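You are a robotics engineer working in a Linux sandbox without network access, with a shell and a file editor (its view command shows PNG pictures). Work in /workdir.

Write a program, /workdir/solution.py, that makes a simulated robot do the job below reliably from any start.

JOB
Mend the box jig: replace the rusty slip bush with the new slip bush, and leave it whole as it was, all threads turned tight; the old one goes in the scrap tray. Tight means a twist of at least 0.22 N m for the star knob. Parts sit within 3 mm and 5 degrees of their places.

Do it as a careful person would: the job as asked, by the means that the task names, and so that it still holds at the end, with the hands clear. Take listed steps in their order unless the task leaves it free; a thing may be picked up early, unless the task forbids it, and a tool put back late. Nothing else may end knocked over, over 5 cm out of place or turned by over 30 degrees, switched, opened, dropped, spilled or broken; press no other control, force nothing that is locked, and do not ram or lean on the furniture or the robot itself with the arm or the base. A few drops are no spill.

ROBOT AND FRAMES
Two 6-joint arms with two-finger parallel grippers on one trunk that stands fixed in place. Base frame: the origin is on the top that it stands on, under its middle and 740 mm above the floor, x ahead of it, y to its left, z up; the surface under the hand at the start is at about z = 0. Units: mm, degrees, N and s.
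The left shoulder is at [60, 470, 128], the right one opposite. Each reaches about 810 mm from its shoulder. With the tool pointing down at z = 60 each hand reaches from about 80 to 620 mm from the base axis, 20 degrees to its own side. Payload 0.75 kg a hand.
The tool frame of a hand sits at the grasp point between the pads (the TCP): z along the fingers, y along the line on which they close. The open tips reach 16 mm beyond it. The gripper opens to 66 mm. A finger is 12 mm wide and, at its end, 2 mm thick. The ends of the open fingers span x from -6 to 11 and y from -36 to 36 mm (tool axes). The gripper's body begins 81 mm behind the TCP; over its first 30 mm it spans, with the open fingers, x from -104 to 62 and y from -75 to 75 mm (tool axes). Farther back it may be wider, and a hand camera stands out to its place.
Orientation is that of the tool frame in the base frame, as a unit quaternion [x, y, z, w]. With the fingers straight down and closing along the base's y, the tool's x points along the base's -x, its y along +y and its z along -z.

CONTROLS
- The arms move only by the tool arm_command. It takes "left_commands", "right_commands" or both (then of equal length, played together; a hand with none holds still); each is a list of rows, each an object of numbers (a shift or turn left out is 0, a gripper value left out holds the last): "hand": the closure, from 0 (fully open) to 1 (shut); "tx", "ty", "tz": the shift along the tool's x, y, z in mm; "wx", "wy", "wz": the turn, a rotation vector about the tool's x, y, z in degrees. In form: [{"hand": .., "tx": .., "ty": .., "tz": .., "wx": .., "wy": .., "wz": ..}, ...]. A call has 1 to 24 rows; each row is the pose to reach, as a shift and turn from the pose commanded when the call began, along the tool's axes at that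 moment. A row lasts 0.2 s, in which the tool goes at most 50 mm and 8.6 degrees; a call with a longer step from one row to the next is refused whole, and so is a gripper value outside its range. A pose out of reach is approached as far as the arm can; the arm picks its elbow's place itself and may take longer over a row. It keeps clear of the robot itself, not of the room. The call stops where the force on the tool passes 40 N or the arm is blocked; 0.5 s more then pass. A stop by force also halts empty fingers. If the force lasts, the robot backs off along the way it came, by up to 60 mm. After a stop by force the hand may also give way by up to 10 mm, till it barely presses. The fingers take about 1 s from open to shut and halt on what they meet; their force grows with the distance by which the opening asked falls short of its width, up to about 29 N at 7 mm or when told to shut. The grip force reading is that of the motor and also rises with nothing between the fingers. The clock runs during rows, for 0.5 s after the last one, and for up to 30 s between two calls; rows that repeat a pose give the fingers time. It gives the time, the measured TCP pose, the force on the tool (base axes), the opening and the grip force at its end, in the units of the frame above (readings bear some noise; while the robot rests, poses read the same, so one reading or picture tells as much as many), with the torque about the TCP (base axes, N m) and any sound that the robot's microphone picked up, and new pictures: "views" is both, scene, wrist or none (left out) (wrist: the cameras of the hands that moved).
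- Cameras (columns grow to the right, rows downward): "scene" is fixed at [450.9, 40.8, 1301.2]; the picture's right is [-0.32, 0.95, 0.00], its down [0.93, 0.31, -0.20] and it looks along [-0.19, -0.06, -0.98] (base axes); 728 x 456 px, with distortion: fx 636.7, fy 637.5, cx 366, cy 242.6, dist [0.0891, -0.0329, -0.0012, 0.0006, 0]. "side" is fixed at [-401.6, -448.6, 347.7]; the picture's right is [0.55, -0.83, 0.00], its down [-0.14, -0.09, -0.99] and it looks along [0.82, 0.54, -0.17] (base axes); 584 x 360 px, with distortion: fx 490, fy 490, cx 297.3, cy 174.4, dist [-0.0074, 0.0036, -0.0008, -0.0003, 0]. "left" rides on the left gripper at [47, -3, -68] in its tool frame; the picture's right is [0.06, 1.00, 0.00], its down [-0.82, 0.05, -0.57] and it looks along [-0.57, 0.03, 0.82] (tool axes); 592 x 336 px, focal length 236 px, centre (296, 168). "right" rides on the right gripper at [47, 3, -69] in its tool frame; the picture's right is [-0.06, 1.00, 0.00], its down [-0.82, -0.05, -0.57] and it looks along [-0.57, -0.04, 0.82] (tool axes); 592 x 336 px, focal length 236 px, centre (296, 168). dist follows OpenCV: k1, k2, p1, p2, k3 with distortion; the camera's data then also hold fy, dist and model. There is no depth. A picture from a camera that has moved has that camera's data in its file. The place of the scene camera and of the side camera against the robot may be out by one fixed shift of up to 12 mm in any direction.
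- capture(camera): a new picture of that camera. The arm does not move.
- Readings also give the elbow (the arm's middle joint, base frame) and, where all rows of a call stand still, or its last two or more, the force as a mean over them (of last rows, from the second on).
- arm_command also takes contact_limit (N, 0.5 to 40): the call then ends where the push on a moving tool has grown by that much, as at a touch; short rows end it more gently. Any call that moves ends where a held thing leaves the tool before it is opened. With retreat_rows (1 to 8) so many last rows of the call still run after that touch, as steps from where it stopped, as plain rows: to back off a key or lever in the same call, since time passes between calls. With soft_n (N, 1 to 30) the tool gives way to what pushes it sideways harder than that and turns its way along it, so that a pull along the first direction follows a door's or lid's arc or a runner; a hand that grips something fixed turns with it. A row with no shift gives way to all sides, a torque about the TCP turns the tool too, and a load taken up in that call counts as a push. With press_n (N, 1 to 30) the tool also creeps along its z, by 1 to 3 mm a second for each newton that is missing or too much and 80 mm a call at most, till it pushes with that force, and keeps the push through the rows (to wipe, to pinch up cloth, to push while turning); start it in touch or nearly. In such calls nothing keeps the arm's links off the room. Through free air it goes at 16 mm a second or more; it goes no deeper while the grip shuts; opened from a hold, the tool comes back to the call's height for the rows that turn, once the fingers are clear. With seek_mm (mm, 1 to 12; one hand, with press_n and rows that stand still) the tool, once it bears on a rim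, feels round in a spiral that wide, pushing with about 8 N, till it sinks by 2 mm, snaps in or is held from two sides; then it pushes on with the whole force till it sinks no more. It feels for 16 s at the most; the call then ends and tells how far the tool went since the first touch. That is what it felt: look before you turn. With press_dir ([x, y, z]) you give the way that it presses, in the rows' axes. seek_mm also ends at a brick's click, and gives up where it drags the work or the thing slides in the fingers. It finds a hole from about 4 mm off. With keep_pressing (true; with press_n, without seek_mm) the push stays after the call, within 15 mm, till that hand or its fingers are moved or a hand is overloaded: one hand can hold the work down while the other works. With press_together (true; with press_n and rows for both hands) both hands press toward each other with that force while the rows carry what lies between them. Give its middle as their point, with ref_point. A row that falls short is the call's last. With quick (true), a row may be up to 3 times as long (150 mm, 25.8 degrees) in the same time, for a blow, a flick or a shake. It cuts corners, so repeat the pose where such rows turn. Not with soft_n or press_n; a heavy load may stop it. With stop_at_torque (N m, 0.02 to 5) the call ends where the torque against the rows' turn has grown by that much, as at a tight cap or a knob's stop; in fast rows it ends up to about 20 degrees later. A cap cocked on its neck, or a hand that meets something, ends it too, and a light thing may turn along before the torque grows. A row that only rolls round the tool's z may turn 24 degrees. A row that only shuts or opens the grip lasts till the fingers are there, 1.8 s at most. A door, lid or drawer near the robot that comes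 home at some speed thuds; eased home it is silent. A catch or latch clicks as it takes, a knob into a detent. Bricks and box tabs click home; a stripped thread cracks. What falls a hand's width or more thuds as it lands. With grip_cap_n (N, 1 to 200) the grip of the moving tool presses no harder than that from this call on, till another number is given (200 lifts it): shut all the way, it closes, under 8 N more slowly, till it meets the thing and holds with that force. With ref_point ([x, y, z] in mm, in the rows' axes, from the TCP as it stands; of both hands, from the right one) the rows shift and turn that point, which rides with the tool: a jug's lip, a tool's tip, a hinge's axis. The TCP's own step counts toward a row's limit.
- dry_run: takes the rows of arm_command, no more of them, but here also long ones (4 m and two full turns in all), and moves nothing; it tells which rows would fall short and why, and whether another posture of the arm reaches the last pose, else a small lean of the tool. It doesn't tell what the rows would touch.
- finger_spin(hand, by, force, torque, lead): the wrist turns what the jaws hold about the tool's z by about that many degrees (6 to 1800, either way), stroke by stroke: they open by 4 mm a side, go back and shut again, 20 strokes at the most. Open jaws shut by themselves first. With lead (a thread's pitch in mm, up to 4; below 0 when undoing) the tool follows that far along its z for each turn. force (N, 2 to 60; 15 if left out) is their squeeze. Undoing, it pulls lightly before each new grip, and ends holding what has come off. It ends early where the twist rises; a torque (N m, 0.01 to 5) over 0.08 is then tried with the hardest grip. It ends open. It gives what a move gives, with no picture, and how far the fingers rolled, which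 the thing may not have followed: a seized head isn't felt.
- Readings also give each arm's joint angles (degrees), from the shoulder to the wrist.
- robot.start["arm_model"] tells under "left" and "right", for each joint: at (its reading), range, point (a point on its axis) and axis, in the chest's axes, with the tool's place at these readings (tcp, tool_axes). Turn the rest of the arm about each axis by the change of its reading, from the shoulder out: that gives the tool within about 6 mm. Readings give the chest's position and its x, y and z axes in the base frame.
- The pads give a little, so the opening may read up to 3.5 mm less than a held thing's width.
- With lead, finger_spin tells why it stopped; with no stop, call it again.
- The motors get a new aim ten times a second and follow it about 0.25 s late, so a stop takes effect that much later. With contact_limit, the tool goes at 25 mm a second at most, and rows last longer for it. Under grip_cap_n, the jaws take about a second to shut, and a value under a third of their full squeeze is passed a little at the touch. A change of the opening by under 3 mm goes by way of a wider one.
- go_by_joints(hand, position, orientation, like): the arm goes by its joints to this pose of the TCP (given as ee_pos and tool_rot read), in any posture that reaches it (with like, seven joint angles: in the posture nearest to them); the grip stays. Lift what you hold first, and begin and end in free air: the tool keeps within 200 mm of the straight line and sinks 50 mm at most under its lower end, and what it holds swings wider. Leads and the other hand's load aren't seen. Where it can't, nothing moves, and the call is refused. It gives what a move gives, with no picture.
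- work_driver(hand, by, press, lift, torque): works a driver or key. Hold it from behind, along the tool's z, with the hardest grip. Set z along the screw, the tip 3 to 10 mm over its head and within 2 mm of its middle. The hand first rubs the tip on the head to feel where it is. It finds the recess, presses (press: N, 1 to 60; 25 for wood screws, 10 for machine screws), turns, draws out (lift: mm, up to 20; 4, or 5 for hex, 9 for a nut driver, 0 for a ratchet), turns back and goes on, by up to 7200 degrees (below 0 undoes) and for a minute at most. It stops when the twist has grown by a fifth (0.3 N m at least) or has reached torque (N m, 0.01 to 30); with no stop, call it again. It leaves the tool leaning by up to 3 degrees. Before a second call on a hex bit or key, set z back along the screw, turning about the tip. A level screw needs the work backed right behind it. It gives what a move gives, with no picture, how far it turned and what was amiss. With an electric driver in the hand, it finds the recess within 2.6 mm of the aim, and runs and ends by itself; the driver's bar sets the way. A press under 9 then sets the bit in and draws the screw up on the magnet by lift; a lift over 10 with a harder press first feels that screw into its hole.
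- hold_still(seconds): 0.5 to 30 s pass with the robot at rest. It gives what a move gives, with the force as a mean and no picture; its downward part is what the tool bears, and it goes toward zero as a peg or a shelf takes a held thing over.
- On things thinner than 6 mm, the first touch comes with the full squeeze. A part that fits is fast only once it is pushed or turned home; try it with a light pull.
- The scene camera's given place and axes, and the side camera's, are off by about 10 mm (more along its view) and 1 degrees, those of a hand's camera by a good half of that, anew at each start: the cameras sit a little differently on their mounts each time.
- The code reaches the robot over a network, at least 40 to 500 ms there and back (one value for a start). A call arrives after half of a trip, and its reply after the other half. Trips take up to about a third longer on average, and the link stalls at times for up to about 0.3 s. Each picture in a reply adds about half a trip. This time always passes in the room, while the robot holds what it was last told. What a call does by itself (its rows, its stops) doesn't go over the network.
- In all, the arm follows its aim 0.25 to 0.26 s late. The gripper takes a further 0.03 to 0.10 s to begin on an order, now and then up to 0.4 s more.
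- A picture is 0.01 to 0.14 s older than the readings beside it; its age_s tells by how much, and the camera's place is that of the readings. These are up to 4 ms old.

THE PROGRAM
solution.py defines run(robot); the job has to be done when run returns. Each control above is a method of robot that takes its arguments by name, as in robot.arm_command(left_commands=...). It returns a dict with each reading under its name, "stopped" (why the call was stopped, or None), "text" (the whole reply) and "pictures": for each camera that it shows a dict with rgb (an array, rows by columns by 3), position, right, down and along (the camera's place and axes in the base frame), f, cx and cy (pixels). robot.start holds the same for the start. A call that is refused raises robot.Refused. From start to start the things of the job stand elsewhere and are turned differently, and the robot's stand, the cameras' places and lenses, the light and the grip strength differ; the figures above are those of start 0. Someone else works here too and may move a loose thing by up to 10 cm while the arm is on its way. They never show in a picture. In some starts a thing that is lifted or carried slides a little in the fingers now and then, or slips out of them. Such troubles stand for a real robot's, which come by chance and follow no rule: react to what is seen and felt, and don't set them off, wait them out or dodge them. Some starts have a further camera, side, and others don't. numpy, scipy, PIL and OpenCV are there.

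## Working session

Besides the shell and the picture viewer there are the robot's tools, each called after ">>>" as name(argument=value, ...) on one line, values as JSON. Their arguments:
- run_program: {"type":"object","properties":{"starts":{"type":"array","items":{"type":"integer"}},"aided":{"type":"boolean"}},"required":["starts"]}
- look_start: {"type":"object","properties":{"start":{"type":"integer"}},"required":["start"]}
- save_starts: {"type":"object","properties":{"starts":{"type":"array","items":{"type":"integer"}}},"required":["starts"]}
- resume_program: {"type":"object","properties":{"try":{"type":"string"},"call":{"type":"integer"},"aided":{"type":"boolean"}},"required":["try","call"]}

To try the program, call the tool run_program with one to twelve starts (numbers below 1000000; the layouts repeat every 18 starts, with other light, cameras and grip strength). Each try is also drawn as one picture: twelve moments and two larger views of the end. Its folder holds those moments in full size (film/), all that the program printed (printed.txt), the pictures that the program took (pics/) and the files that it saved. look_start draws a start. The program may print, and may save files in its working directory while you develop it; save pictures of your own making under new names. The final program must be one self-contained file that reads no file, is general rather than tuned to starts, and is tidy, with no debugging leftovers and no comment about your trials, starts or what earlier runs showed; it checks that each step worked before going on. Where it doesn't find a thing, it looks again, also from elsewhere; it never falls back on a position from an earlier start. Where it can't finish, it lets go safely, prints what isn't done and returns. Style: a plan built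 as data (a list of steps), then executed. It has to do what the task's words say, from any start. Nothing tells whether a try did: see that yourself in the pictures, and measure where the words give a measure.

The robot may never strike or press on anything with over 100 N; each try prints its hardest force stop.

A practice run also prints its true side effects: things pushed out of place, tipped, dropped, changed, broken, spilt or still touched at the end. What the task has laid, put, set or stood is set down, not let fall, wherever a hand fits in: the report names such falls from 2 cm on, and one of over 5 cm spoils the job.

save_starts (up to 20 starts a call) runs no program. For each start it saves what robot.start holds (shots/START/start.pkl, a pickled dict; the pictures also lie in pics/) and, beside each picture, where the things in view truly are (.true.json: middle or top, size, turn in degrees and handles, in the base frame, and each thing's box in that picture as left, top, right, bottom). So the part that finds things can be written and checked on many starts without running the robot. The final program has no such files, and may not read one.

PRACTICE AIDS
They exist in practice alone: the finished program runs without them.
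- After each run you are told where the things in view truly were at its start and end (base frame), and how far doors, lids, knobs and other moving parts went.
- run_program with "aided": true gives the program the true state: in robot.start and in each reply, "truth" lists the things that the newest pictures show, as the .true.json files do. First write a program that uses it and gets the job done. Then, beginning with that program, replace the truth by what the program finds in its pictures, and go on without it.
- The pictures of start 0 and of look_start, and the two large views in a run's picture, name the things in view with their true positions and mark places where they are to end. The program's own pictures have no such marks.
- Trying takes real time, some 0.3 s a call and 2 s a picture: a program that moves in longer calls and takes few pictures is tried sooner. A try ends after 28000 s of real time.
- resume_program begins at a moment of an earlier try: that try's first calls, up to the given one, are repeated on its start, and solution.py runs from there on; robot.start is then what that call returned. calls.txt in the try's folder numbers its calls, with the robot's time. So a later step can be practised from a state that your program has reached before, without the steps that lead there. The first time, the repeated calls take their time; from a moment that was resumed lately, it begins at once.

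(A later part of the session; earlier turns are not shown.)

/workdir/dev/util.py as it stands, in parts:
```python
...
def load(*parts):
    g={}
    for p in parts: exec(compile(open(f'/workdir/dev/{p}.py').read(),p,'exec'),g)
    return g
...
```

```bash
cd /workdir; ls; ls dev runs; cat dev/p1_geom.py
```

```text
dev
pics
runs
shots
solution.py
start0
dev:
__pycache__
base0.py
c1.py
c2.py
c3.py
c4.py
c5.py
e1.py
e2.py
e3.py
e4.py
e5.py
fing0.py
fing1.py
kin.py
mos.py
p1_geom.py
p2_vision.py
p3_arm.py
util.py
zoom.py

runs:
003_start0
004_start0
005_start0
005_start10
005_start5
005_start7
006_start10
007_start4
"""Mend the box jig: change its rusty slip bush for the new one."""
from collections import namedtuple

import cv2
import numpy as np
from scipy import ndimage
from scipy.spatial.transform import Rotation

# ---------------------------------------------------------------- geometry
# Poses are 4 x 4 matrices; lengths are in mm and angles in degrees.

X, Y, Z = np.eye(3)


def pose(position=(0, 0, 0), rotation=np.eye(3)):
    out = np.eye(4)
    out[:3, :3], out[:3, 3] = rotation, position
    return out


def shift(x=0.0, y=0.0, z=0.0):
    return pose((x, y, z))


def turn(axis, angle=1.0):
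    vector = np.asarray(axis, float) * angle
    return pose(rotation=Rotation.from_rotvec(vector, degrees=True).as_matrix())


def twists(steps):
    """Poses from rows of a shift and a rotation vector."""
    steps = np.atleast_2d(np.array(steps, float))
    out = np.tile(np.eye(4), (len(steps), 1, 1))
    out[:, :3, :3] = Rotation.from_rotvec(steps[:, 3:], degrees=True).as_matrix()
    out[:, :3, 3] = steps[:, :3]
    return out


def twist(step):
    return twists(step)[0]


def untwist(frame):
    return np.r_[frame[:3, 3], Rotation.from_matrix(frame[:3, :3]).as_rotvec(degrees=True)]


def inverse(frame):
    return pose(-frame[:3, :3].T @ frame[:3, 3], frame[:3, :3].T)


def carry(frame, points):
    """Points taken through one pose, or through each of a stack of poses."""
    if frame.ndim == 2:
        return np.asarray(points, float) @ frame[:3, :3].T + frame[:3, 3]
    return points @ frame[:, :3, :3].transpose(0, 2, 1) + frame[:, None, :3, 3]


def norm(vector):
    return np.linalg.norm(vector, axis=-1)


def unit(vector):
    return vector / np.maximum(norm(vector), 1e-9)[..., None]


def angle_between(a, b):
    return np.degrees(np.arccos(np.clip(unit(a) @ unit(b), -1, 1)))


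def yaw_of(frame):
    return np.degrees(np.arctan2(frame[1, 0], frame[0, 0]))


def wrapped(angle, period=360.0):
    return (angle + period / 2) % period - period / 2


def gap(goal, frame):
    """Shift and turn, in the outer axes, that take a pose to the goal."""
    rotation = Rotation.from_matrix(goal[:3, :3] @ frame[:3, :3].T)
    return np.r_[goal[:3, 3] - frame[:3, 3], rotation.as_rotvec(degrees=True)]


def moved(frame, step):
    """The pose shifted, and turned about its own origin, in the outer axes."""
    return pose(frame[:3, 3] + step[:3], turn(step[3:])[:3, :3] @ frame[:3, :3])


def grid(*axes):
    return np.stack(np.meshgrid(*axes, indexing="ij"), -1).reshape(-1, len(axes))


def span(limit, step):
    count = int(round(limit / step))
    return np.arange(-count, count + 1) * float(step)
```

```bash
cd /workdir; cat dev/p2_vision.py
```

```text
# ---------------------------------------------------------------- shapes

WOOD, RED, GREY = (205, 170, 130), (165, 70, 65), (130, 135, 150)
BLACK, BLUE, RUST, YELLOW = (50, 50, 55), (40, 75, 160), (130, 65, 35), (200, 175, 40)
METAL = (np.nan,) * 3   # mirrors its surroundings, so its edges may run either way

Edges = namedtuple("Edges", "points tangents tones")
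Fit = namedtuple("Fit", "pose support count")


def circle(radius, x=0.0, y=0.0, corners=36):
    angles = np.arange(corners) * 2 * np.pi / corners
    return np.c_[x + radius * np.cos(angles), y + radius * np.sin(angles)]


def rectangle(half_x, half_y, x=0.0, y=0.0):
    return np.array([(1, -1), (1, 1), (-1, 1), (-1, -1)]) * (half_x, half_y) + (x, y)


def raised(outline, z):
    return np.c_[outline, np.full(len(outline), float(z))]


def along_outline(outline, spacing=3.0):
    """Points along a closed outline, with the direction and the number of their side."""
    sides = np.roll(outline, -1, 0) - outline
    counts = np.maximum(1, np.round(norm(sides) / spacing)).astype(int)
    index = np.repeat(np.arange(len(outline)), counts)
    share = np.concatenate([(np.arange(n) + 0.5) / n for n in counts])
    return outline[index] + sides[index] * share[:, None], unit(sides)[index], index


class Prism:
    """An anticlockwise outline drawn out along z, with round holes in its end faces."""

    def __init__(self, outline, low, high, colour, holes=(), traced=True, creases=True):
        self.outline, self.low, self.high = np.asarray(outline, float), low, high
        self.colour, self.traced, self.creases = colour, traced, creases
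        self.rim, self.rim_way, self.rim_side = along_outline(self.outline)
        self.holes = [along_outline(circle(*hole, corners=24)[::-1]) for hole in holes]
        sides = np.roll(self.outline, -1, 0) - self.outline
        self.normals = np.c_[sides[:, 1], -sides[:, 0]]

    def remoteness(self, eye):
        return (abs(np.clip(eye[2], self.low, self.high) - eye[2]),
                norm(self.outline.mean(0) - eye[:2]))

    def edges(self, eye):
        """The edges that face the eye, as (points, tangents, kind), the solid on their left."""
        facing = ((eye[:2] - self.outline) * self.normals).sum(1) > 0
        seen = facing[self.rim_side]
        found = []
        for z, face_seen, way in ((self.high, eye[2] > self.high, 1), (self.low, eye[2] < self.low, -1)):
            rim, tangents = raised(self.rim, z), way * raised(self.rim_way, 0)
            if not face_seen:
                found.append((rim[seen], -tangents[seen], "outline"))
                continue
            found.append((rim[~seen], tangents[~seen], "outline"))
            if self.creases:
                found.append((rim[seen], tangents[seen], "crease"))
            found += [(raised(p, z), way * raised(t, 0), "hole") for p, t, _ in self.holes]
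        heights = np.arange(self.low + 1.5, self.high - 1, 2.0)
        for corner in np.flatnonzero(facing != np.roll(facing, 1)):
            points = np.c_[np.tile(self.outline[corner], (len(heights), 1)), heights]
            found.append((points, np.tile(-Z if facing[corner] else Z, (len(heights), 1)), "outline"))
        return found

    def paint(self, canvas, view, frame, value):
        ends = [view.project(carry(frame, raised(self.outline, z))) for z in (self.low, self.high)]
        if not np.isfinite(ends).all():
            return
        low, high = np.round(np.clip(ends, -9000, 9000) * 8).astype(np.int32)
        sides = np.stack([low, np.roll(low, -1, 0), np.roll(high, -1, 0), high], 1)
        for polygon in (low, high, *sides):
            cv2.fillPoly(canvas, [polygon], value, shift=3)


# ---------------------------------------------------------------- pictures

class View:
    """A picture with its lens; fitted poses are in the camera's own frame."""

    def __init__(self, picture):
        self.rgb = picture["rgb"].astype(np.float32)
        self.smooth = cv2.GaussianBlur(self.rgb, (0, 0), 0.6)
        self.size = np.array(self.rgb.shape[1::-1])
        self.focal = np.array([picture["f"], picture.get("fy", picture["f"])])
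        self.centre = np.array([picture["cx"], picture["cy"]], float)
        self.distortion = np.asarray(picture.get("dist", np.zeros(5)), float)
        axes = np.array([picture[name] for name in ("right", "down", "along")]).T
        self.camera = pose(picture["position"], Rotation.from_matrix(axes).as_matrix())
        self.hidden = np.zeros(self.rgb.shape[:2], np.uint8)

    def project(self, points):
        depth = np.where(points[..., 2:] > 5, points[..., 2:], np.nan)
        flat = points[..., :2] / depth
        if self.distortion.any():
            k1, k2, p1, p2, k3 = self.distortion
            x, y = flat[..., 0], flat[..., 1]
            r2 = np.minimum(x * x + y * y, 1.0)
            radial = 1 + r2 * (k1 + r2 * (k2 + r2 * k3))
            flat = np.stack([x * radial + 2 * p1 * x * y + p2 * (r2 + 2 * x * x),
                             y * radial + 2 * p2 * x * y + p1 * (r2 + 2 * y * y)], -1)
        return flat * self.focal + self.centre

    def on_level(self, pixels, z):
        """Where the rays through some pixels meet a level plane of the room."""
        lens = np.array([[self.focal[0], 0, self.centre[0]], [0, self.focal[1], self.centre[1]], [0, 0, 1]])
        flat = cv2.undistortPoints(np.array(pixels, float).reshape(-1, 1, 2), lens, self.distortion)[:, 0]
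        rays = raised(flat, 1) @ self.camera[:3, :3].T
        return self.camera[:3, 3] + rays * ((z - self.camera[2, 3]) / rays[:, 2:])

    def contains(self, pixels, margin=2):
        return ((pixels >= margin) & (pixels <= self.size - 1 - margin)).all(-1)

    def read(self, image, pixels):
        index = np.clip(np.round(np.nan_to_num(pixels)), 0, self.size - 1).astype(int)
        return image[index[..., 1], index[..., 0]]

    def sample(self, image, pixels):
        where = np.nan_to_num(pixels, nan=-9.0).astype(np.float32)
        return cv2.remap(image, where, None, cv2.INTER_LINEAR, borderMode=cv2.BORDER_REPLICATE)

    def trace(self, frame, edges):
        """The pixels of edge points, and their normals out of the solid."""
        pixels = self.project(carry(frame, edges.points))
        way = unit(self.project(carry(frame, edges.points + 0.2 * edges.tangents)) - pixels)
        return pixels, np.stack([-way[..., 1], way[..., 0]], -1)

    def cover(self, shape, frame):
        """The pixels that a shape covers."""
        mask = np.zeros_like(self.hidden)
        for prism in shape:
            prism.paint(mask, self, frame, 1)
        return cv2.dilate(mask, np.ones((5, 5), np.uint8))

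    def visible_edges(self, shape, frame, hidden):
        """A shape's edges in sight, each with the step in colour that it should show."""
        eye = inverse(frame)[:3, 3]
        order = sorted(shape, key=lambda prism: prism.remoteness(eye), reverse=True)
        labels = np.zeros_like(self.hidden)
        for number, prism in enumerate(order, 1):
            prism.paint(labels, self, frame, number)
        labels[hidden > 0] = len(order) + 1
        colours = np.array([WOOD] + [prism.colour for prism in order] + [METAL])
        parts = [(np.zeros((0, 3)),) * 3]
        for number, prism in enumerate(order, 1):
            for points, tangents, kind in prism.edges(eye) if prism.traced else ():
                pixels, normals = self.trace(frame, Edges(points, tangents, None))
                inner, outer = (self.read(labels, pixels + way * normals) for way in (-1.5, 2.5))
                beyond = outer < number if kind == "outline" else outer == number
                keep = self.contains(pixels, 3) & (inner == number) & beyond
                tones = unit(colours[number] - colours[outer])
                if kind != "outline":
                    tones[:] = unit(np.ones(3)) if kind == "hole" and prism.colour != BLACK else 0
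                parts.append((points[keep], tangents[keep], np.nan_to_num(tones[keep])))
        return Edges(*(np.concatenate(column) for column in zip(*parts)))

    def find_edges(self, pixels, normals, tones, reach):
        """How far along each normal the best edge lies, and how strong it is."""
        steps = span(reach + 2, 0.5)
        profile = self.sample(self.smooth, pixels[:, None] + steps[:, None] * normals[:, None])
        strength = contrast(profile[:, :-4] - profile[:, 4:], tones[:, None])
        steps = steps[2:-2]
        middle = strength[:, 1:-1]
        peaks = (middle >= strength[:, :-2]) & (middle >= strength[:, 2:])
        merit = np.sqrt(middle) * peaks * np.exp(-0.5 * (steps[1:-1] / (0.8 * reach)) ** 2)
        best, rows = merit.argmax(1) + 1, np.arange(len(pixels))
        before, peak, after = (strength[rows, best + k] for k in (-1, 0, 1))
        fine = np.clip(0.5 * (after - before) / np.maximum(2 * peak - before - after, 1e-3), -1, 1)
        return steps[best] + 0.5 * fine, np.where(merit.max(1) > 0, peak, 0)

    def fit(self, edges_at, frame, doubt, reaches, pivot=None):
        """Pull a pose onto the picture's edges, within a doubt about the axes of the pivot."""
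        pivot = frame if pivot is None else pivot
        rest, step, doubt = inverse(pivot) @ frame, np.zeros(6), np.array(doubt, float)
        for reach in reaches:
            frame = pivot @ twist(step) @ rest
            edges = edges_at(frame)
            if len(edges.points) < 12:
                return Fit(frame, 0.0, 0)
            pixels, normals = self.trace(frame, edges)
            offsets, strength = self.find_edges(pixels, normals, edges.tones, reach)
            targets = pixels + offsets[:, None] * normals
            trust = np.clip((strength - 6) / 25, 0, 1)
            for _ in range(4):
                trials = pivot @ twists(step + np.r_[np.zeros((1, 6)), 0.01 * np.eye(6)]) @ rest
                misses = np.nan_to_num(((self.project(carry(trials, edges.points)) - targets) * normals).sum(-1))
                slopes = (misses[1:] - misses[0]) / 0.01
                weights = 2 * trust / (1 + (misses[0] / max(0.35 * reach, 0.6)) ** 2) ** 2
                step -= np.linalg.solve((slopes * weights) @ slopes.T + np.diag(doubt ** -2),
                                        (slopes * weights) @ misses[0] + step / doubt ** 2)
        agreed = (np.abs(misses[0]) < 1.0) & (strength > 10)
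        return Fit(pivot @ twist(step) @ rest, agreed.mean(), int(agreed.sum()))

    def rank(self, edges, frames, blur):
        """How well each of many poses lays the same edges on the blurred picture."""
        blurred = cv2.GaussianBlur(self.rgb, (0, 0), blur)
        stride = max(1, len(edges.points) // 220)
        edges = Edges(*(column[::stride] for column in edges))
        scores = []
        for batch in np.array_split(frames, len(frames) // 500 + 1):
            pixels, normals = self.trace(batch, edges)
            inner, outer = (self.sample(blurred, pixels + way * blur * normals) for way in (-1.2, 1.2))
            strength = contrast(inner - outer, edges.tones)
            clear = self.contains(pixels) & (self.read(self.hidden, pixels) == 0)
            scores.append(np.where(clear, strength / (strength + 30), 0.15).mean(1))
        return np.concatenate(scores)

    def locate(self, shape, frame, doubt, steps=None, pivot=None, hidden=None, blur=2.0, tries=4):
        """The pose of a shape, sought among steps about the pivot and then fitted."""
        hidden = self.hidden if hidden is None else hidden

        def edges_at(trial):
            return self.visible_edges(shape, trial, hidden)

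        if steps is None:
            return self.fit(edges_at, frame, doubt, (6, 4, 2.5, 1.5, 1.5), pivot)
        pivot = frame if pivot is None else pivot
        pivots = pivot @ twists(steps)
        frames = pivots @ inverse(pivot) @ frame
        edges = self.visible_edges(shape, frame, np.zeros_like(hidden))
        if len(edges.points) < 12:
            return Fit(frame, 0.0, 0)
        scores = self.rank(edges, frames, blur)
        marks = self.project(carry(frames, edges.points[::len(edges.points) // 8]))
        fits = []
        for _ in range(tries):
            best = scores.argmax()
            fits.append(self.fit(edges_at, frames[best], doubt, (2.5 * blur, 4, 2.5, 1.5, 1.5), pivots[best]))
            scores[np.nan_to_num(norm(marks - marks[best])).max(1) < 3 * blur] = 0
        return max(fits, key=lambda fit: fit.support * fit.count)


def contrast(steps, tones):
    """The size of steps in colour, as far as they go the way that is expected."""
    size = norm(steps)
    agreement = np.where(tones.any(-1), np.maximum((steps * tones).sum(-1), 0), 0.7 * size)
    return np.sqrt(size * agreement)
```

```bash
cd /workdir; cat dev/p3_arm.py; cat dev/util.py; cat dev/e5.py
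```

```text
# ---------------------------------------------------------------- arms

JOINTS = [0, 1, 3, 4, 5, 6]     # the third of the seven readings is no joint
FULL_OPENING = 66.0
ROW_NAMES = ("tx", "ty", "tz", "wx", "wy", "wz")


class Trouble(Exception):
    """A step did not come off."""


def pointing_down(position, yaw=0.0):
    """Fingers down; at yaw 0 they close along y, and the camera is on the robot's side."""
    return pose(position, turn(Z, yaw)[:3, :3] @ np.diag([-1.0, 1.0, -1.0]))


def finger_edges(opening):
    """The outline of both fingers near their tips, as the hand's camera sees it."""
    points, tangents = [], []
    for side in (-1, 1):
        corners = np.array([(13.34, 12.27, -8.7), (8.66, 0.32, 16.3), (-1.13, -0.14, 15.2), (-10.39, 2.46, -9.8)])
        corners = (corners + Y * opening / 2) * (1, side, 1)
        for a, b, shares in zip(corners, corners[1:], (np.linspace(0, 0.9, 30), np.linspace(0.15, 0.85, 10),
                                                        np.linspace(0.08, 1.2, 30))):
            points.append(a + (b - a) * shares[:, None])
            tangents.append(np.tile(unit(b - a) * side, (len(shares), 1)))
    points = np.concatenate(points)
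    return Edges(points, np.concatenate(tangents), np.tile(-unit(np.ones(3)), (len(points), 1)))


FINGER_HULL = np.array([(8.7, 0, 16.3), (8.7, 0.5, 16.3), (-1.1, 0, 15.2), (13.3, 12.3, -8.7), (-10.4, 2.4, -9.8),
                        (17, 22, -28), (-20, 5, -36), (20, 60, -42), (-20, 60, -42)])


class Arm:
    """One arm: its kinematics, the play in its joints, and where its tool truly is."""

    def __init__(self, link, side):
        self.link, self.side = link, side
        model, chest = link.last["arm_model"][side], np.array(link.last["chest position"])
        self.zero, self.ranges = np.array(model["at"])[JOINTS], np.array(model["range"])[JOINTS]
        self.points, self.axes = np.array(model["point"])[JOINTS] + chest, unit(np.array(model["axis"])[JOINTS])
        self.home = pose(model["tcp"] + chest, Rotation.from_matrix(np.transpose(model["tool_axes"])).as_matrix())
        self.shoulder = self.points[1]
        self.aim = None                     # the pose last commanded, while that is known
        self.closure = 0.0
        self.way = np.zeros(6)              # the way in which each joint last went
        self.play_trim = np.zeros((2, 6))
        self.error = np.zeros(9)            # of the six joint readings and of the arm's place
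        self.error_spread = np.diag(np.array([1.5, 1, 1, 2.5, 2.5, 2.5, 15, 15, 4]) ** 2)
        self.mount = None                   # the camera in the tool's frame

    # Readings

    @property
    def reading(self):
        last = self.link.last
        return pose(last[self.side + "_ee_pos"], Rotation.from_quat(last[self.side + "_tool_rot"]).as_matrix())

    @property
    def joints(self):
        return self.solve(self.reading, np.array(self.link.last[self.side + "_joint angles"])[JOINTS])

    @property
    def opening(self):
        return self.link.last[self.side + "_opening"]

    @property
    def tool(self):
        return shift(*self.error[6:]) @ self.forward(self.joints + self.error[:6])[0]

    # Kinematics

    def forward(self, joints):
        """The tool's pose, and how it changes with each joint."""
        rotations = Rotation.from_rotvec(self.axes * (joints - self.zero)[:, None], degrees=True).as_matrix()
        frame, axes, points = np.eye(4), [], []
        for axis, point, rotation in zip(self.axes, self.points, rotations):
            axes.append(frame[:3, :3] @ axis)
            points.append(carry(frame, point))
            frame = frame @ pose(point - rotation @ point, rotation)
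        frame = frame @ self.home
        return frame, np.r_[np.radians(np.cross(axes, frame[:3, 3] - points)).T, np.transpose(axes)]

    def solve(self, goal, joints):
        joints = np.array(joints, float)
        for _ in range(40):
            frame, slopes = self.forward(joints)
            change = np.linalg.solve(slopes.T @ slopes + 1e-5 * np.eye(6), slopes.T @ gap(goal, frame))
            joints += change / max(1, np.abs(change).max() / 15)
            if np.abs(change).max() < 1e-3:
                break
        return joints

    def joints_for(self, goal, seed):
        return self.solve(shift(*-self.error[6:]) @ goal, seed + self.error[:6]) - self.error[:6]

    def posture_for(self, goal):
        """The joints, elbow up and forearm unrolled, that reach a true pose with room to spare."""
        away = goal[:3, 3] - 200 * goal[:3, 2] - self.shoulder
        if norm(away) > 595 or norm(away[:2]) < 150:
            return None
        waist = np.degrees(np.arctan2(away[1], away[0])) * self.axes[0, 2]
        straight = self.forward(np.array([waist, 10, 85, 0, 85, 0]))[0]
        roll = untwist(inverse(straight) @ goal)[5] * np.sign(self.axes[5] @ self.home[:3, 2])
        joints = self.joints_for(goal, np.array([waist, 10, 85, 0, 85, roll]))
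        reached = shift(*self.error[6:]) @ self.forward(joints + self.error[:6])[0]
        inside = (joints > self.ranges[:, 0] + 5) & (joints < self.ranges[:, 1] - 5)
        return joints if inside.all() and joints[4] > 12 and norm(gap(goal, reached)) < 0.5 else None

    def learn_pose(self, true_tool):
        """Update the errors of the readings from a tool pose that a picture has shown."""
        self.error_spread += np.diag(np.array([0.1] * 6 + [0.7] * 3) ** 2)
        slopes = np.c_[self.forward(self.joints + self.error[:6])[1], np.eye(6)[:, :3]]
        noise = np.diag(np.array([0.15] * 3 + [0.12] * 3) ** 2)
        gain = self.error_spread @ slopes.T @ np.linalg.inv(slopes @ self.error_spread @ slopes.T + noise)
        for _ in range(2):
            self.error += gain @ gap(true_tool, self.tool)
        self.error_spread -= gain @ slopes @ self.error_spread

    # Motion

    def lead(self, joints, way):
        """How far a command must lie beyond the joints to move them that way; 0 is at rest."""
        reach = norm(self.forward(joints)[0][:2, 3] - self.shoulder[:2])
        back, forth = self.play_trim + [(-0.12, -0.0055 * reach, -0.9, -0.1, -0.3, -0.2),
                                        (0.18, 0.0, 0.05, 0.1, 0.35, 0.3)]
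        return (back + forth) / 2 + way * (forth - back) / 2

    def take_aim(self):
        """Learn the commanded pose, by commanding the one at which the arm rests."""
        joints = self.joints
        aim = self.forward(joints + self.lead(joints, 0))[0]
        self.link.call("go_by_joints", hand=self.side, position=aim[:3, 3].tolist(),
                       orientation=Rotation.from_matrix(aim[:3, :3]).as_quat().tolist(),
                       like=list(self.link.last[self.side + "_joint angles"]))
        self.aim, self.way = aim, np.zeros(6)

    def send(self, aims, **options):
        """Command a run of poses; tells whether it went through without a stop."""
        poses, last = [], self.aim
        for aim in aims:
            step = gap(aim, last)
            count = int(max(norm(step[:3]) / 48, norm(step[3:]) / 8.4)) + 1
            poses += [moved(last, step * k / count) for k in range(1, count + 1)]
            last = aim
        for first in range(0, len(poses), 24):
            part = poses[first:first + 24]
            rows = [dict(zip(ROW_NAMES, untwist(inverse(self.aim) @ p).tolist()), hand=self.closure) for p in part]
            reply = self.link.call("arm_command", **{self.side + "_commands": rows}, **options)
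            self.aim = part[-1]
            if reply["stopped"]:
                self.aim = None
                return False
        return True

    def move(self, *goals, pace=35.0, free=True, **options):
        """Take the tool in straight lines through true poses, leading each joint by its play."""
        if self.aim is None:
            self.take_aim()
        path, last = [self.joints], self.tool
        for goal in goals:
            step = gap(goal, last)
            count = int(max(norm(step[:3]) / pace, norm(step[3:]) / 7.5)) + 1
            for k in range(1, count + 1):
                path.append(self.joints_for(moved(last, step * k / count), path[-1]))
            last = goal
        aims, mark = [], path[0]
        for joints in path[1:]:
            going = np.abs(joints - mark) > (0.02, 0.04, 0.06, 0.08, 0.08, 0.15)
            self.way, mark = np.where(going, np.sign(joints - mark), self.way), np.where(going, joints, mark)
            aims.append(self.forward(joints + self.lead(joints, self.way))[0])
        if not self.send(aims + aims[-1:], **options):
            return False
        if free:
            short = np.clip(path[-1] - self.joints, -0.6, 0.6)
            self.play_trim += 0.3 * short * np.array([self.way < 0, self.way > 0])
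            self.play_trim = np.clip(self.play_trim, -1.5, 1.5)
        return True

    def settle(self, goal, within=0.6, pace=35.0, tries=7):
        """Move, and correct until the tool rests close to the goal."""
        for _ in range(tries):
            miss = gap(goal, self.tool)
            if norm(miss[:2]) < within and abs(miss[2]) < 2 * within and norm(miss[3:]) < within:
                return
            if not self.move(goal, pace=pace):
                raise Trouble(f"the {self.side} hand met something on its way")

    def set_fingers(self, opening, **options):
        if self.aim is None:
            self.take_aim()
        self.closure = float(np.clip(1 - opening / FULL_OPENING, 0, 1))
        self.send([self.aim] * 2, **options)

    # Sight

    def look(self):
        """A new picture from this hand, with its camera's true pose and the fingers masked."""
        view = View(self.link.call("capture", camera=self.side)["pictures"][self.side])
        if self.mount is not None:
            view.camera = self.tool @ self.mount
            for side in (-1, 1):
                hull = (FINGER_HULL + Y * self.opening / 2) * (1, side, 1)
                pixels = view.project(carry(inverse(self.mount), hull))
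                pixels = np.clip(pixels[np.isfinite(pixels).all(1)], -9000, 9000)
                cv2.fillConvexPoly(view.hidden, cv2.convexHull(np.round(pixels).astype(np.int32)), 1)
            view.hidden = cv2.dilate(view.hidden, np.ones((7, 7), np.uint8))
        return view

    def find_mount(self):
        """Work out how the camera sits on the hand from where it sees the fingertips."""
        view, edges = self.look(), finger_edges(self.opening)
        tool = inverse(view.camera) @ self.reading
        frames = tool @ twists(grid(span(16, 1.6), span(12, 1.5), span(18, 2), [0], [0], [0]))
        fit = view.fit(lambda _: edges, frames[view.rank(edges, frames, 2.5).argmax()],
                       (6, 6, 6, 0.5, 0.5, 0.5), (6, 4, 2.5, 1.5))
        if fit.support > 0.85:
            self.mount = inverse(fit.pose)
        return self.mount is not None


class Link:
    """The robot, with its latest readings."""

    def __init__(self, robot):
        self.robot, self.last = robot, dict(robot.start)

    def call(self, name, **arguments):
        try:
            reply = getattr(self.robot, name)(**arguments)
        except self.robot.Refused as refusal:
            raise Trouble(f"{name} was refused: {refusal}") from refusal
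        self.last.update(reply)
        return reply
import sys, pickle, glob, time, os, json
sys.path.insert(0,'/workdir/dev')
import numpy as np, cv2
np.set_printoptions(precision=2, suppress=True, linewidth=170)
def load(*parts):
    g={}
    for p in parts: exec(compile(open(f'/workdir/dev/{p}.py').read(),p,'exec'),g)
    return g
def overlay(view, items, k=2, crop=None, gamma=0.8):
    img=(255*(view.rgb[...,::-1]/255.)**gamma).astype(np.uint8)
    x0,y0,x1,y1=crop or (0,0,img.shape[1],img.shape[0])
    z=cv2.resize(img[y0:y1,x0:x1],None,fx=k,fy=k,interpolation=cv2.INTER_CUBIC)
    for frame,edges in items:
        if len(edges.points)==0: continue
        px,nn=view.trace(frame,edges); off,st=view.find_edges(px,nn,edges.tones,1.5)
        for p,o,s in zip(px,off,st):
            if np.isfinite(p).all():
                cv2.circle(z,tuple(np.round(((p-[x0,y0]+.5)*k-.5)*8).astype(int)),8,(0,255,0) if abs(o)<1 and s>10 else (255,0,255),-1,cv2.LINE_AA,3)
    return z
def tile(ims,cols,out):
    h=max(i.shape[0] for i in ims); w=max(i.shape[1] for i in ims)
    W=np.zeros((h*((len(ims)+cols-1)//cols),w*cols,3),np.uint8)
    for k,i in enumerate(ims): W[k//cols*h:k//cols*h+i.shape[0],k%cols*w:k%cols*w+i.shape[1]]=i
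    cv2.imwrite(out,W)
import sys; sys.path.insert(0,'/workdir/dev')
from util import *
globals().update(load('p1_geom','p2_vision','p3_arm'))
YS=(-72,-32,32,72)
FRAME=[Prism(rectangle(60,130),0,10,RED),Prism(rectangle(30,117.6),43.2,62,GREY)]+[Prism(rectangle(30,15,0,y),10,43,RED,traced=False) for y in(-100,100)]+[Prism(circle(12,0,y),62,80,METAL,traced=False) for y in YS]
BAR=[Prism(rectangle(11,113.6),80,90,BLACK,holes=[(6.25,0,y) for y in YS])]
KN=[Prism(circle(19.5),90,114,BLUE,traced=False)]
def run(robot):
    sys.stdout=open('dbg.txt','w',buffering=1)
    L=Link(robot); R=Arm(L,'right'); Lf=Arm(L,'left'); log=[]
    def tr(n): return [(t['centre'],t['yaw'],t['tilt']) for t in L.last['truth'] if t['name']==n and 'centre' in t]
    K=np.array(tr('star knob')[0][0]); J=shift(K[0],K[1],0)
    Lf.move(pointing_down((260,380,300),-20))
    R.move(pointing_down(K+[-30,0,130])); print(R.find_mount())
    def fix(S,wide=False,hid=None):
        v=R.look()
        if hid: v.hidden|=v.cover(*hid(v))
        f=v.locate(S,inverse(v.camera)@J,(15,15,15,3,3,3),grid(span(21,3),span(21,3),span(10,10),[0],[0],span(6,2)) if wide else None,blur=2.5)
        T=J@inverse(f.pose)@inverse(R.mount); d=gap(T,R.tool); R.learn_pose(T); print('fix',d,round(f.support,2),f.count,'left',gap(T,R.tool))
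        log.append((L.last['pictures']['right'],f.pose,v.hidden,R.mount,R.opening))
    def st(tag): print(tag,L.last['clock'],untwist(inverse(J)@R.tool@turn(Y,180)),R.opening,L.last['right_finger_force'],L.last['right_wrist_force'],L.last['right_torque'],tr('star knob'),tr('keeper bar'),L.last['stopped'])
    fix(FRAME+BAR+KN,True)
    R.settle(pointing_down(K+[0,0,50]),1); fix(FRAME+BAR+KN)
    R.set_fingers(52)
    R.settle(pointing_down(K+[0,0,30]),1); fix(FRAME+BAR+KN)
    R.settle(pointing_down(K+[0,0,10])); st('at knob'); R.look()
    for i in range(8):
        r=L.call('finger_spin',hand='right',by=-360,force=25,lead=-1.5); t=r['text']; print(i,[l for l in t.split('\n') if not l.startswith(('left','right_','chest','clock'))], [k for k in r if not k.startswith(('left','right_','chest'))] if i==0 else '')
        R.look(); st('spun')
        if R.opening<38: break
    R.aim=None; R.closure=1.0
    R.take_aim(); st('aimed')
    R.move(shift(z=25)@R.tool,pace=8); R.look(); st('lift')
    R.move(pointing_down(K+[-140,-130,50])); R.move(pointing_down(K+[-140,-130,-60])); R.look(); st('over')
    R.move(pointing_down(K+[-140,-130,-81]),pace=6,free=False); R.look(); st('down')
    R.set_fingers(55); R.move(pointing_down(K+[-140,-130,-40])); R.look(); st('up')
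    R.move(pointing_down(K+[-140,-130,60]),pointing_down(K+[-20,0,50])); fix(FRAME+BAR); 
    R.move(pointing_down(K+[0,0,40],90)); fix(FRAME+BAR); R.set_fingers(44)
    g=pointing_down(K+[0,0,-5],90)@shift(-2.5); R.settle(shift(z=20)@g); fix(FRAME+BAR); R.settle(g); st('at bar'); R.set_fingers(0); R.look(); st('grip')
    for i in range(4): R.move(shift(z=6*(i+1))@g,pace=4); R.look(); st('lift')
    L.call('capture',camera='side')
    R.move(shift(z=45)@g); R.look(); st('lift')
    R.move(shift(-140,60,45)@g); R.move(shift(-140,60,-60)@g); R.look(); st('over'); R.move(shift(-140,60,-81)@g,pace=6,free=False); st('down'); R.set_fingers(50)
    R.move(shift(-140,60,-30)@g); R.look(); R.move(shift(-140,60,60)@g); R.set_fingers(66)
    for d,yaw in(([-20,0,50],0),([-10,-32,10],0),([-10,50,10],0),([0,-60,20],90),([0,0,20],90),([0,-32,20],45),([-50,0,20],0)):
        R.move(pointing_down(K+d,yaw)); fix(FRAME)
    pickle.dump(log,open('log.pkl','wb'))
```

```bash
cd /workdir; ls runs/007_start4 runs/007_start4/pics; cat runs/007_start4/dbg.txt | cut -c1-330; cat runs/007_start4/calls.txt | cut -c1-150 | head -80
```

```text
runs/007_start4:
calls.txt
dbg.txt
film
film.png
pics
printed.txt
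solution.py

runs/007_start4/pics:
000_left.json
000_left.png
000_right.json
000_right.png
000_scene.json
000_scene.png
000_side.json
000_side.png
006_right.json
006_right.png
007_right.json
007_right.png
011_right.json
011_right.png
018_right.json
018_right.png
024_right.json
024_right.png
027_right.json
027_right.png
030_right.json
030_right.png
033_right.json
033_right.png
036_right.json
036_right.png
039_right.json
039_right.png
042_right.json
042_right.png
045_right.json
045_right.png
048_right.json
048_right.png
051_right.json
051_right.png
055_right.json
055_right.png
057_right.json
057_right.png
061_right.json
061_right.png
065_right.json
065_right.png
067_right.json
067_right.png
True
fix [-2.46  1.22  1.09  2.6   1.56  2.03] 0.93 629 left [ 0. -0. -0. -0.  0.  0.]
fix [-0.38 -0.63  0.15 -0.19  0.01 -0.04] 0.95 519 left [-0.    0.    0.   -0.02 -0.   -0.01]
fix [ 0.02 -0.12 -0.17 -0.01  0.07  0.01] 0.95 437 left [ 0.   -0.    0.    0.    0.01  0.  ]
at knob 19.6 [ -0.27  -0.08 113.11  -0.05  -0.04   0.05] 52.0 0.0 [4.6, 8.0, 1.6] [-0.09, -0.02, 0.01] [([322.0, -20.0, 102.0], -90.0, 0)] [([322.0, -20.0, 85.0], -90.0, 0)] None
0 ['fingers rolled: -266.0', 'strokes: 5'] ['stopped', 'text', 'clock', 'fingers rolled', 'strokes', 'truth', 'pictures']
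spun 109.3 [ -0.66  -1.41 107.15   0.24  -0.81  70.62] 65.9 0.0 [1.3, 0.5, 0.1] [-0.05, 0.01, 0.01] [([322.0, -20.0, 103.0], -155.0, 0)] [([323.0, -21.0, 85.0], -90.0, 0)] None
1 ['fingers rolled: -360.0', 'strokes: 4'] 
spun 173.2 [  1.32  -0.11 112.45  -0.97  -0.28 160.67] 65.8 0.0 [0.4, 1.0, 0.2] [-0.08, 0.03, 0.01] [([322.0, -20.0, 104.0], -160.0, 0)] [([323.0, -21.0, 85.0], -90.0, 0)] None
2 ['fingers rolled: -360.0', 'strokes: 3'] 
spun 208.0 [  0.3    0.29 112.66  -0.9   -0.38 158.69] 51.5 0.1 [-0.5, 0.2, -0.7] [-0.04, 0.0, 0.03] [([322.0, -20.0, 105.0], -163.0, 0)] [([323.0, -21.0, 85.0], -90.0, 0)] None
3 ['fingers rolled: -360.0', 'strokes: 3'] 
spun 242.6 [ -0.18   0.3  112.92  -0.54  -0.67 157.04] 51.4 0.1 [0.9, 0.9, 1.0] [-0.09, 0.04, -0.04] [([322.0, -20.0, 107.0], -166.0, 0)] [([323.0, -21.0, 85.0], -90.0, 0)] None
4 ['fingers rolled: -360.0', 'strokes: 5'] 
spun 308.6 [ -0.09  -0.2  118.7   -0.66  -0.62 155.55] 65.9 0.0 [0.4, 3.4, 0.4] [-0.06, 0.02, 0.01] [([322.0, -20.0, 108.0], -170.0, 0)] [([323.0, -21.0, 85.0], -90.0, 0)] None
5 ['fingers rolled: -360.0', 'strokes: 3'] 
spun 343.4 [  1.22  -0.49 119.87  -0.77  -0.42 153.94] 51.4 0.0 [-0.2, -0.7, -0.4] [-0.02, 0.06, 0.01] [([322.0, -20.0, 109.0], -171.0, 0)] [([323.0, -21.0, 85.0], -90.0, 0)] None
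6 ['fingers rolled: -242.0', 'strokes: 4'] 
spun 418.4 [   0.21   -0.29  129.08    0.62   -0.15 -122.85] 65.9 0.0 [1.2, 3.1, 2.1] [-0.12, 0.02, 0.01] [([322.0, -20.0, 109.0], 70.0, 0)] [([323.0, -21.0, 85.0], -90.0, 0)] None
7 ['fingers rolled: -204.0', 'strokes: 5'] 
spun 482.4 [  -0.01   -0.1   130.47    1.17   -0.16 -122.7 ] 53.4 0.0 [2.3, 2.9, 1.9] [-0.08, 0.05, -0.02] [([322.0, -20.0, 109.0], -87.0, 0)] [([323.0, -21.0, 85.0], -90.0, 0)] None
aimed 483.4 [  -0.01   -0.2   130.37    1.17   -0.16 -122.7 ] 53.4 0.1 [1.6, 2.7, 0.5] [-0.05, 0.01, 0.03] [([322.0, -20.0, 109.0], -87.0, 0)] [([323.0, -21.0, 85.0], -90.0, 0)] None
lift 485.0 [   0.12    0.41  155.49    1.31   -0.03 -122.89] 33.3 33.0 [-3.9, -6.8, -2.6] [0.09, -0.1, 0.01] [([322.0, -19.0, 133.0], -87.0, 0)] [([323.0, -21.0, 85.0], -90.0, 0)] None
over 493.3 [  38.8    -6.85   89.29    8.67    0.96 -124.85] 33.3 32.9 [8.3, -9.6, 23.5] [0.14, -0.05, -0.07] [([359.0, -30.0, 75.0], -80.0, 45)] [([321.0, -19.0, 85.0], -90.0, 0)] None
down 495.1 [  31.72  -36.04   92.56   11.63    3.17 -151.61] 33.3 33.0 [-3.5, -4.6, -1.5] [0.08, -0.09, 0.04] [([352.0, -57.0, 80.0], -110.0, 29)] [([321.0, -21.0, 85.0], -90.0, 0)] None
up 498.9 [  30.76  -51.29  108.73   16.64    4.7  -134.42] 55.4 0.0 [-2.7, -4.5, 0.1] [-0.09, 0.02, 0.01] [([454.0, -167.0, 12.0], -47.0, 180)] [([321.0, -20.0, 85.0], -90.0, 0)] None
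fix [-0.4  -0.07 -0.84 -0.79 -0.07  0.05] 0.89 313 left [ 0.01  0.05  0.01 -0.06  0.01  0.01]
fix [-0.63  0.1   1.39  0.3   0.1   0.18] 0.88 414 left [ 0.01  0.   -0.    0.03  0.04  0.03]
1 0.8 s go_by_joints
2 3.0 s arm_command
3 3.8 s go_by_joints
4 5.4 s arm_command
5 5.5 s capture
6 5.9 s capture
7 8.1 s arm_command
8 9.1 s arm_command
9 10.1 s arm_command
10 10.2 s capture
11 11.4 s arm_command
12 12.4 s arm_command
13 13.4 s arm_command
14 14.4 s arm_command
15 15.4 s arm_command
16 15.5 s capture
17 16.6 s arm_command
18 17.6 s arm_command
19 18.6 s arm_command
20 19.6 s arm_command
21 19.7 s capture
22 109.3 s finger_spin
23 109.4 s capture
24 173.2 s finger_spin
25 173.3 s capture
26 208.0 s finger_spin
27 208.1 s capture
28 242.6 s finger_spin
29 242.7 s capture
30 308.6 s finger_spin
31 308.7 s capture
32 343.4 s finger_spin
33 343.5 s capture
34 418.4 s finger_spin
35 418.5 s capture
36 482.4 s finger_spin
37 482.5 s capture
38 483.4 s go_by_joints
39 485.0 s arm_command
40 485.1 s capture
41 485.9 s arm_command
42 491.4 s arm_command
43 493.3 s arm_command
44 493.4 s capture
45 495.1 s arm_command
46 495.2 s capture
47 496.1 s go_by_joints
48 497.4 s arm_command
49 498.9 s arm_command
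50 499.0 s capture
51 499.9 s go_by_joints
52 501.1 s arm_command
53 501.9 s arm_command
54 502.0 s capture
55 506.9 s arm_command
56 507.0 s capture
57 507.9 s go_by_joints
58 509.1 s arm_command
59 510.2 s arm_command
```

```bash
cd /workdir; cat shots/0/*.true.json | head -c 5000; ls shots/0 shots/0/pics; cat dev/mos.py dev/zoom.py
```

```text
shots/0:
pics
start.pkl

shots/0/pics:
000_left.json
000_left.png
000_left.true.json
000_right.json
000_right.png
000_right.true.json
000_scene.json
000_scene.png
000_scene.true.json
000_side.json
000_side.png
000_side.true.json
import sys, glob
from PIL import Image, ImageDraw
def mos(files, out, cols=3, scale=1.0):
    ims=[Image.open(f).convert('RGB') for f in files]
    w=int(max(i.width for i in ims)*scale); h=int(max(i.height for i in ims)*scale)
    W=Image.new('RGB',(w*cols,h*((len(ims)+cols-1)//cols)))
    for k,(f,i) in enumerate(zip(files,ims)):
        i=i.resize((int(i.width*scale),int(i.height*scale)),Image.BICUBIC)
        ImageDraw.Draw(i).text((3,3),f.split('/')[-1],fill=(0,255,0))
        W.paste(i,((k%cols)*w,(k//cols)*h))
    W.save(out)
if __name__=='__main__':
    mos(sys.argv[4:],sys.argv[1],int(sys.argv[2]),float(sys.argv[3]))
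import sys, cv2, numpy as np
def zoom(img, x0,y0,x1,y1, k, step=20, gamma=0.75):
    c=img[y0:y1,x0:x1]
    c=(255*(c/255.0)**gamma).astype(np.uint8)
    z=cv2.resize(c,None,fx=k,fy=k,interpolation=cv2.INTER_CUBIC)
    if step:
        for x in range((x0//step+1)*step,x1,step):
            X=int((x-x0+0.5)*k); cv2.line(z,(X,0),(X,8),(0,255,0),1); cv2.putText(z,str(x),(X-12,20),0,0.35,(0,255,0),1)
        for y in range((y0//step+1)*step,y1,step):
            Y=int((y-y0+0.5)*k); cv2.line(z,(0,Y),(8,Y),(0,255,0),1); cv2.putText(z,str(y),(10,Y+4),0,0.35,(0,255,0),1)
    return z
if __name__=='__main__':
    a=sys.argv; k=float(a[2]); outs=[]
    for spec in a[3:]:
        f,b=spec.split(':'); outs.append(zoom(cv2.imread(f),*map(int,b.split(',')),k))
    w=max(o.shape[1] for o in outs)
    cv2.imwrite(a[1],np.vstack([np.pad(o,((0,0),(0,w-o.shape[1]),(0,0))) for o in outs]))cat: 'shots/0/*.true.json': No such file or directory
```

```bash
cd /workdir; python -c "
import json
for t in json.load(open('shots/0/pics/000_scene.true.json')): print(t)
" | cut -c1-400; P=runs/007_start4/pics; python dev/mos.py /tmp/m.png 3 0.9 $P/011_right.png $P/018_right.png $P/024_right.png $P/027_right.png $P/030_right.png $P/045_right.png $P/051_right.png $P/055_right.png $P/065_right.png
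```

```text
time_s
things
```

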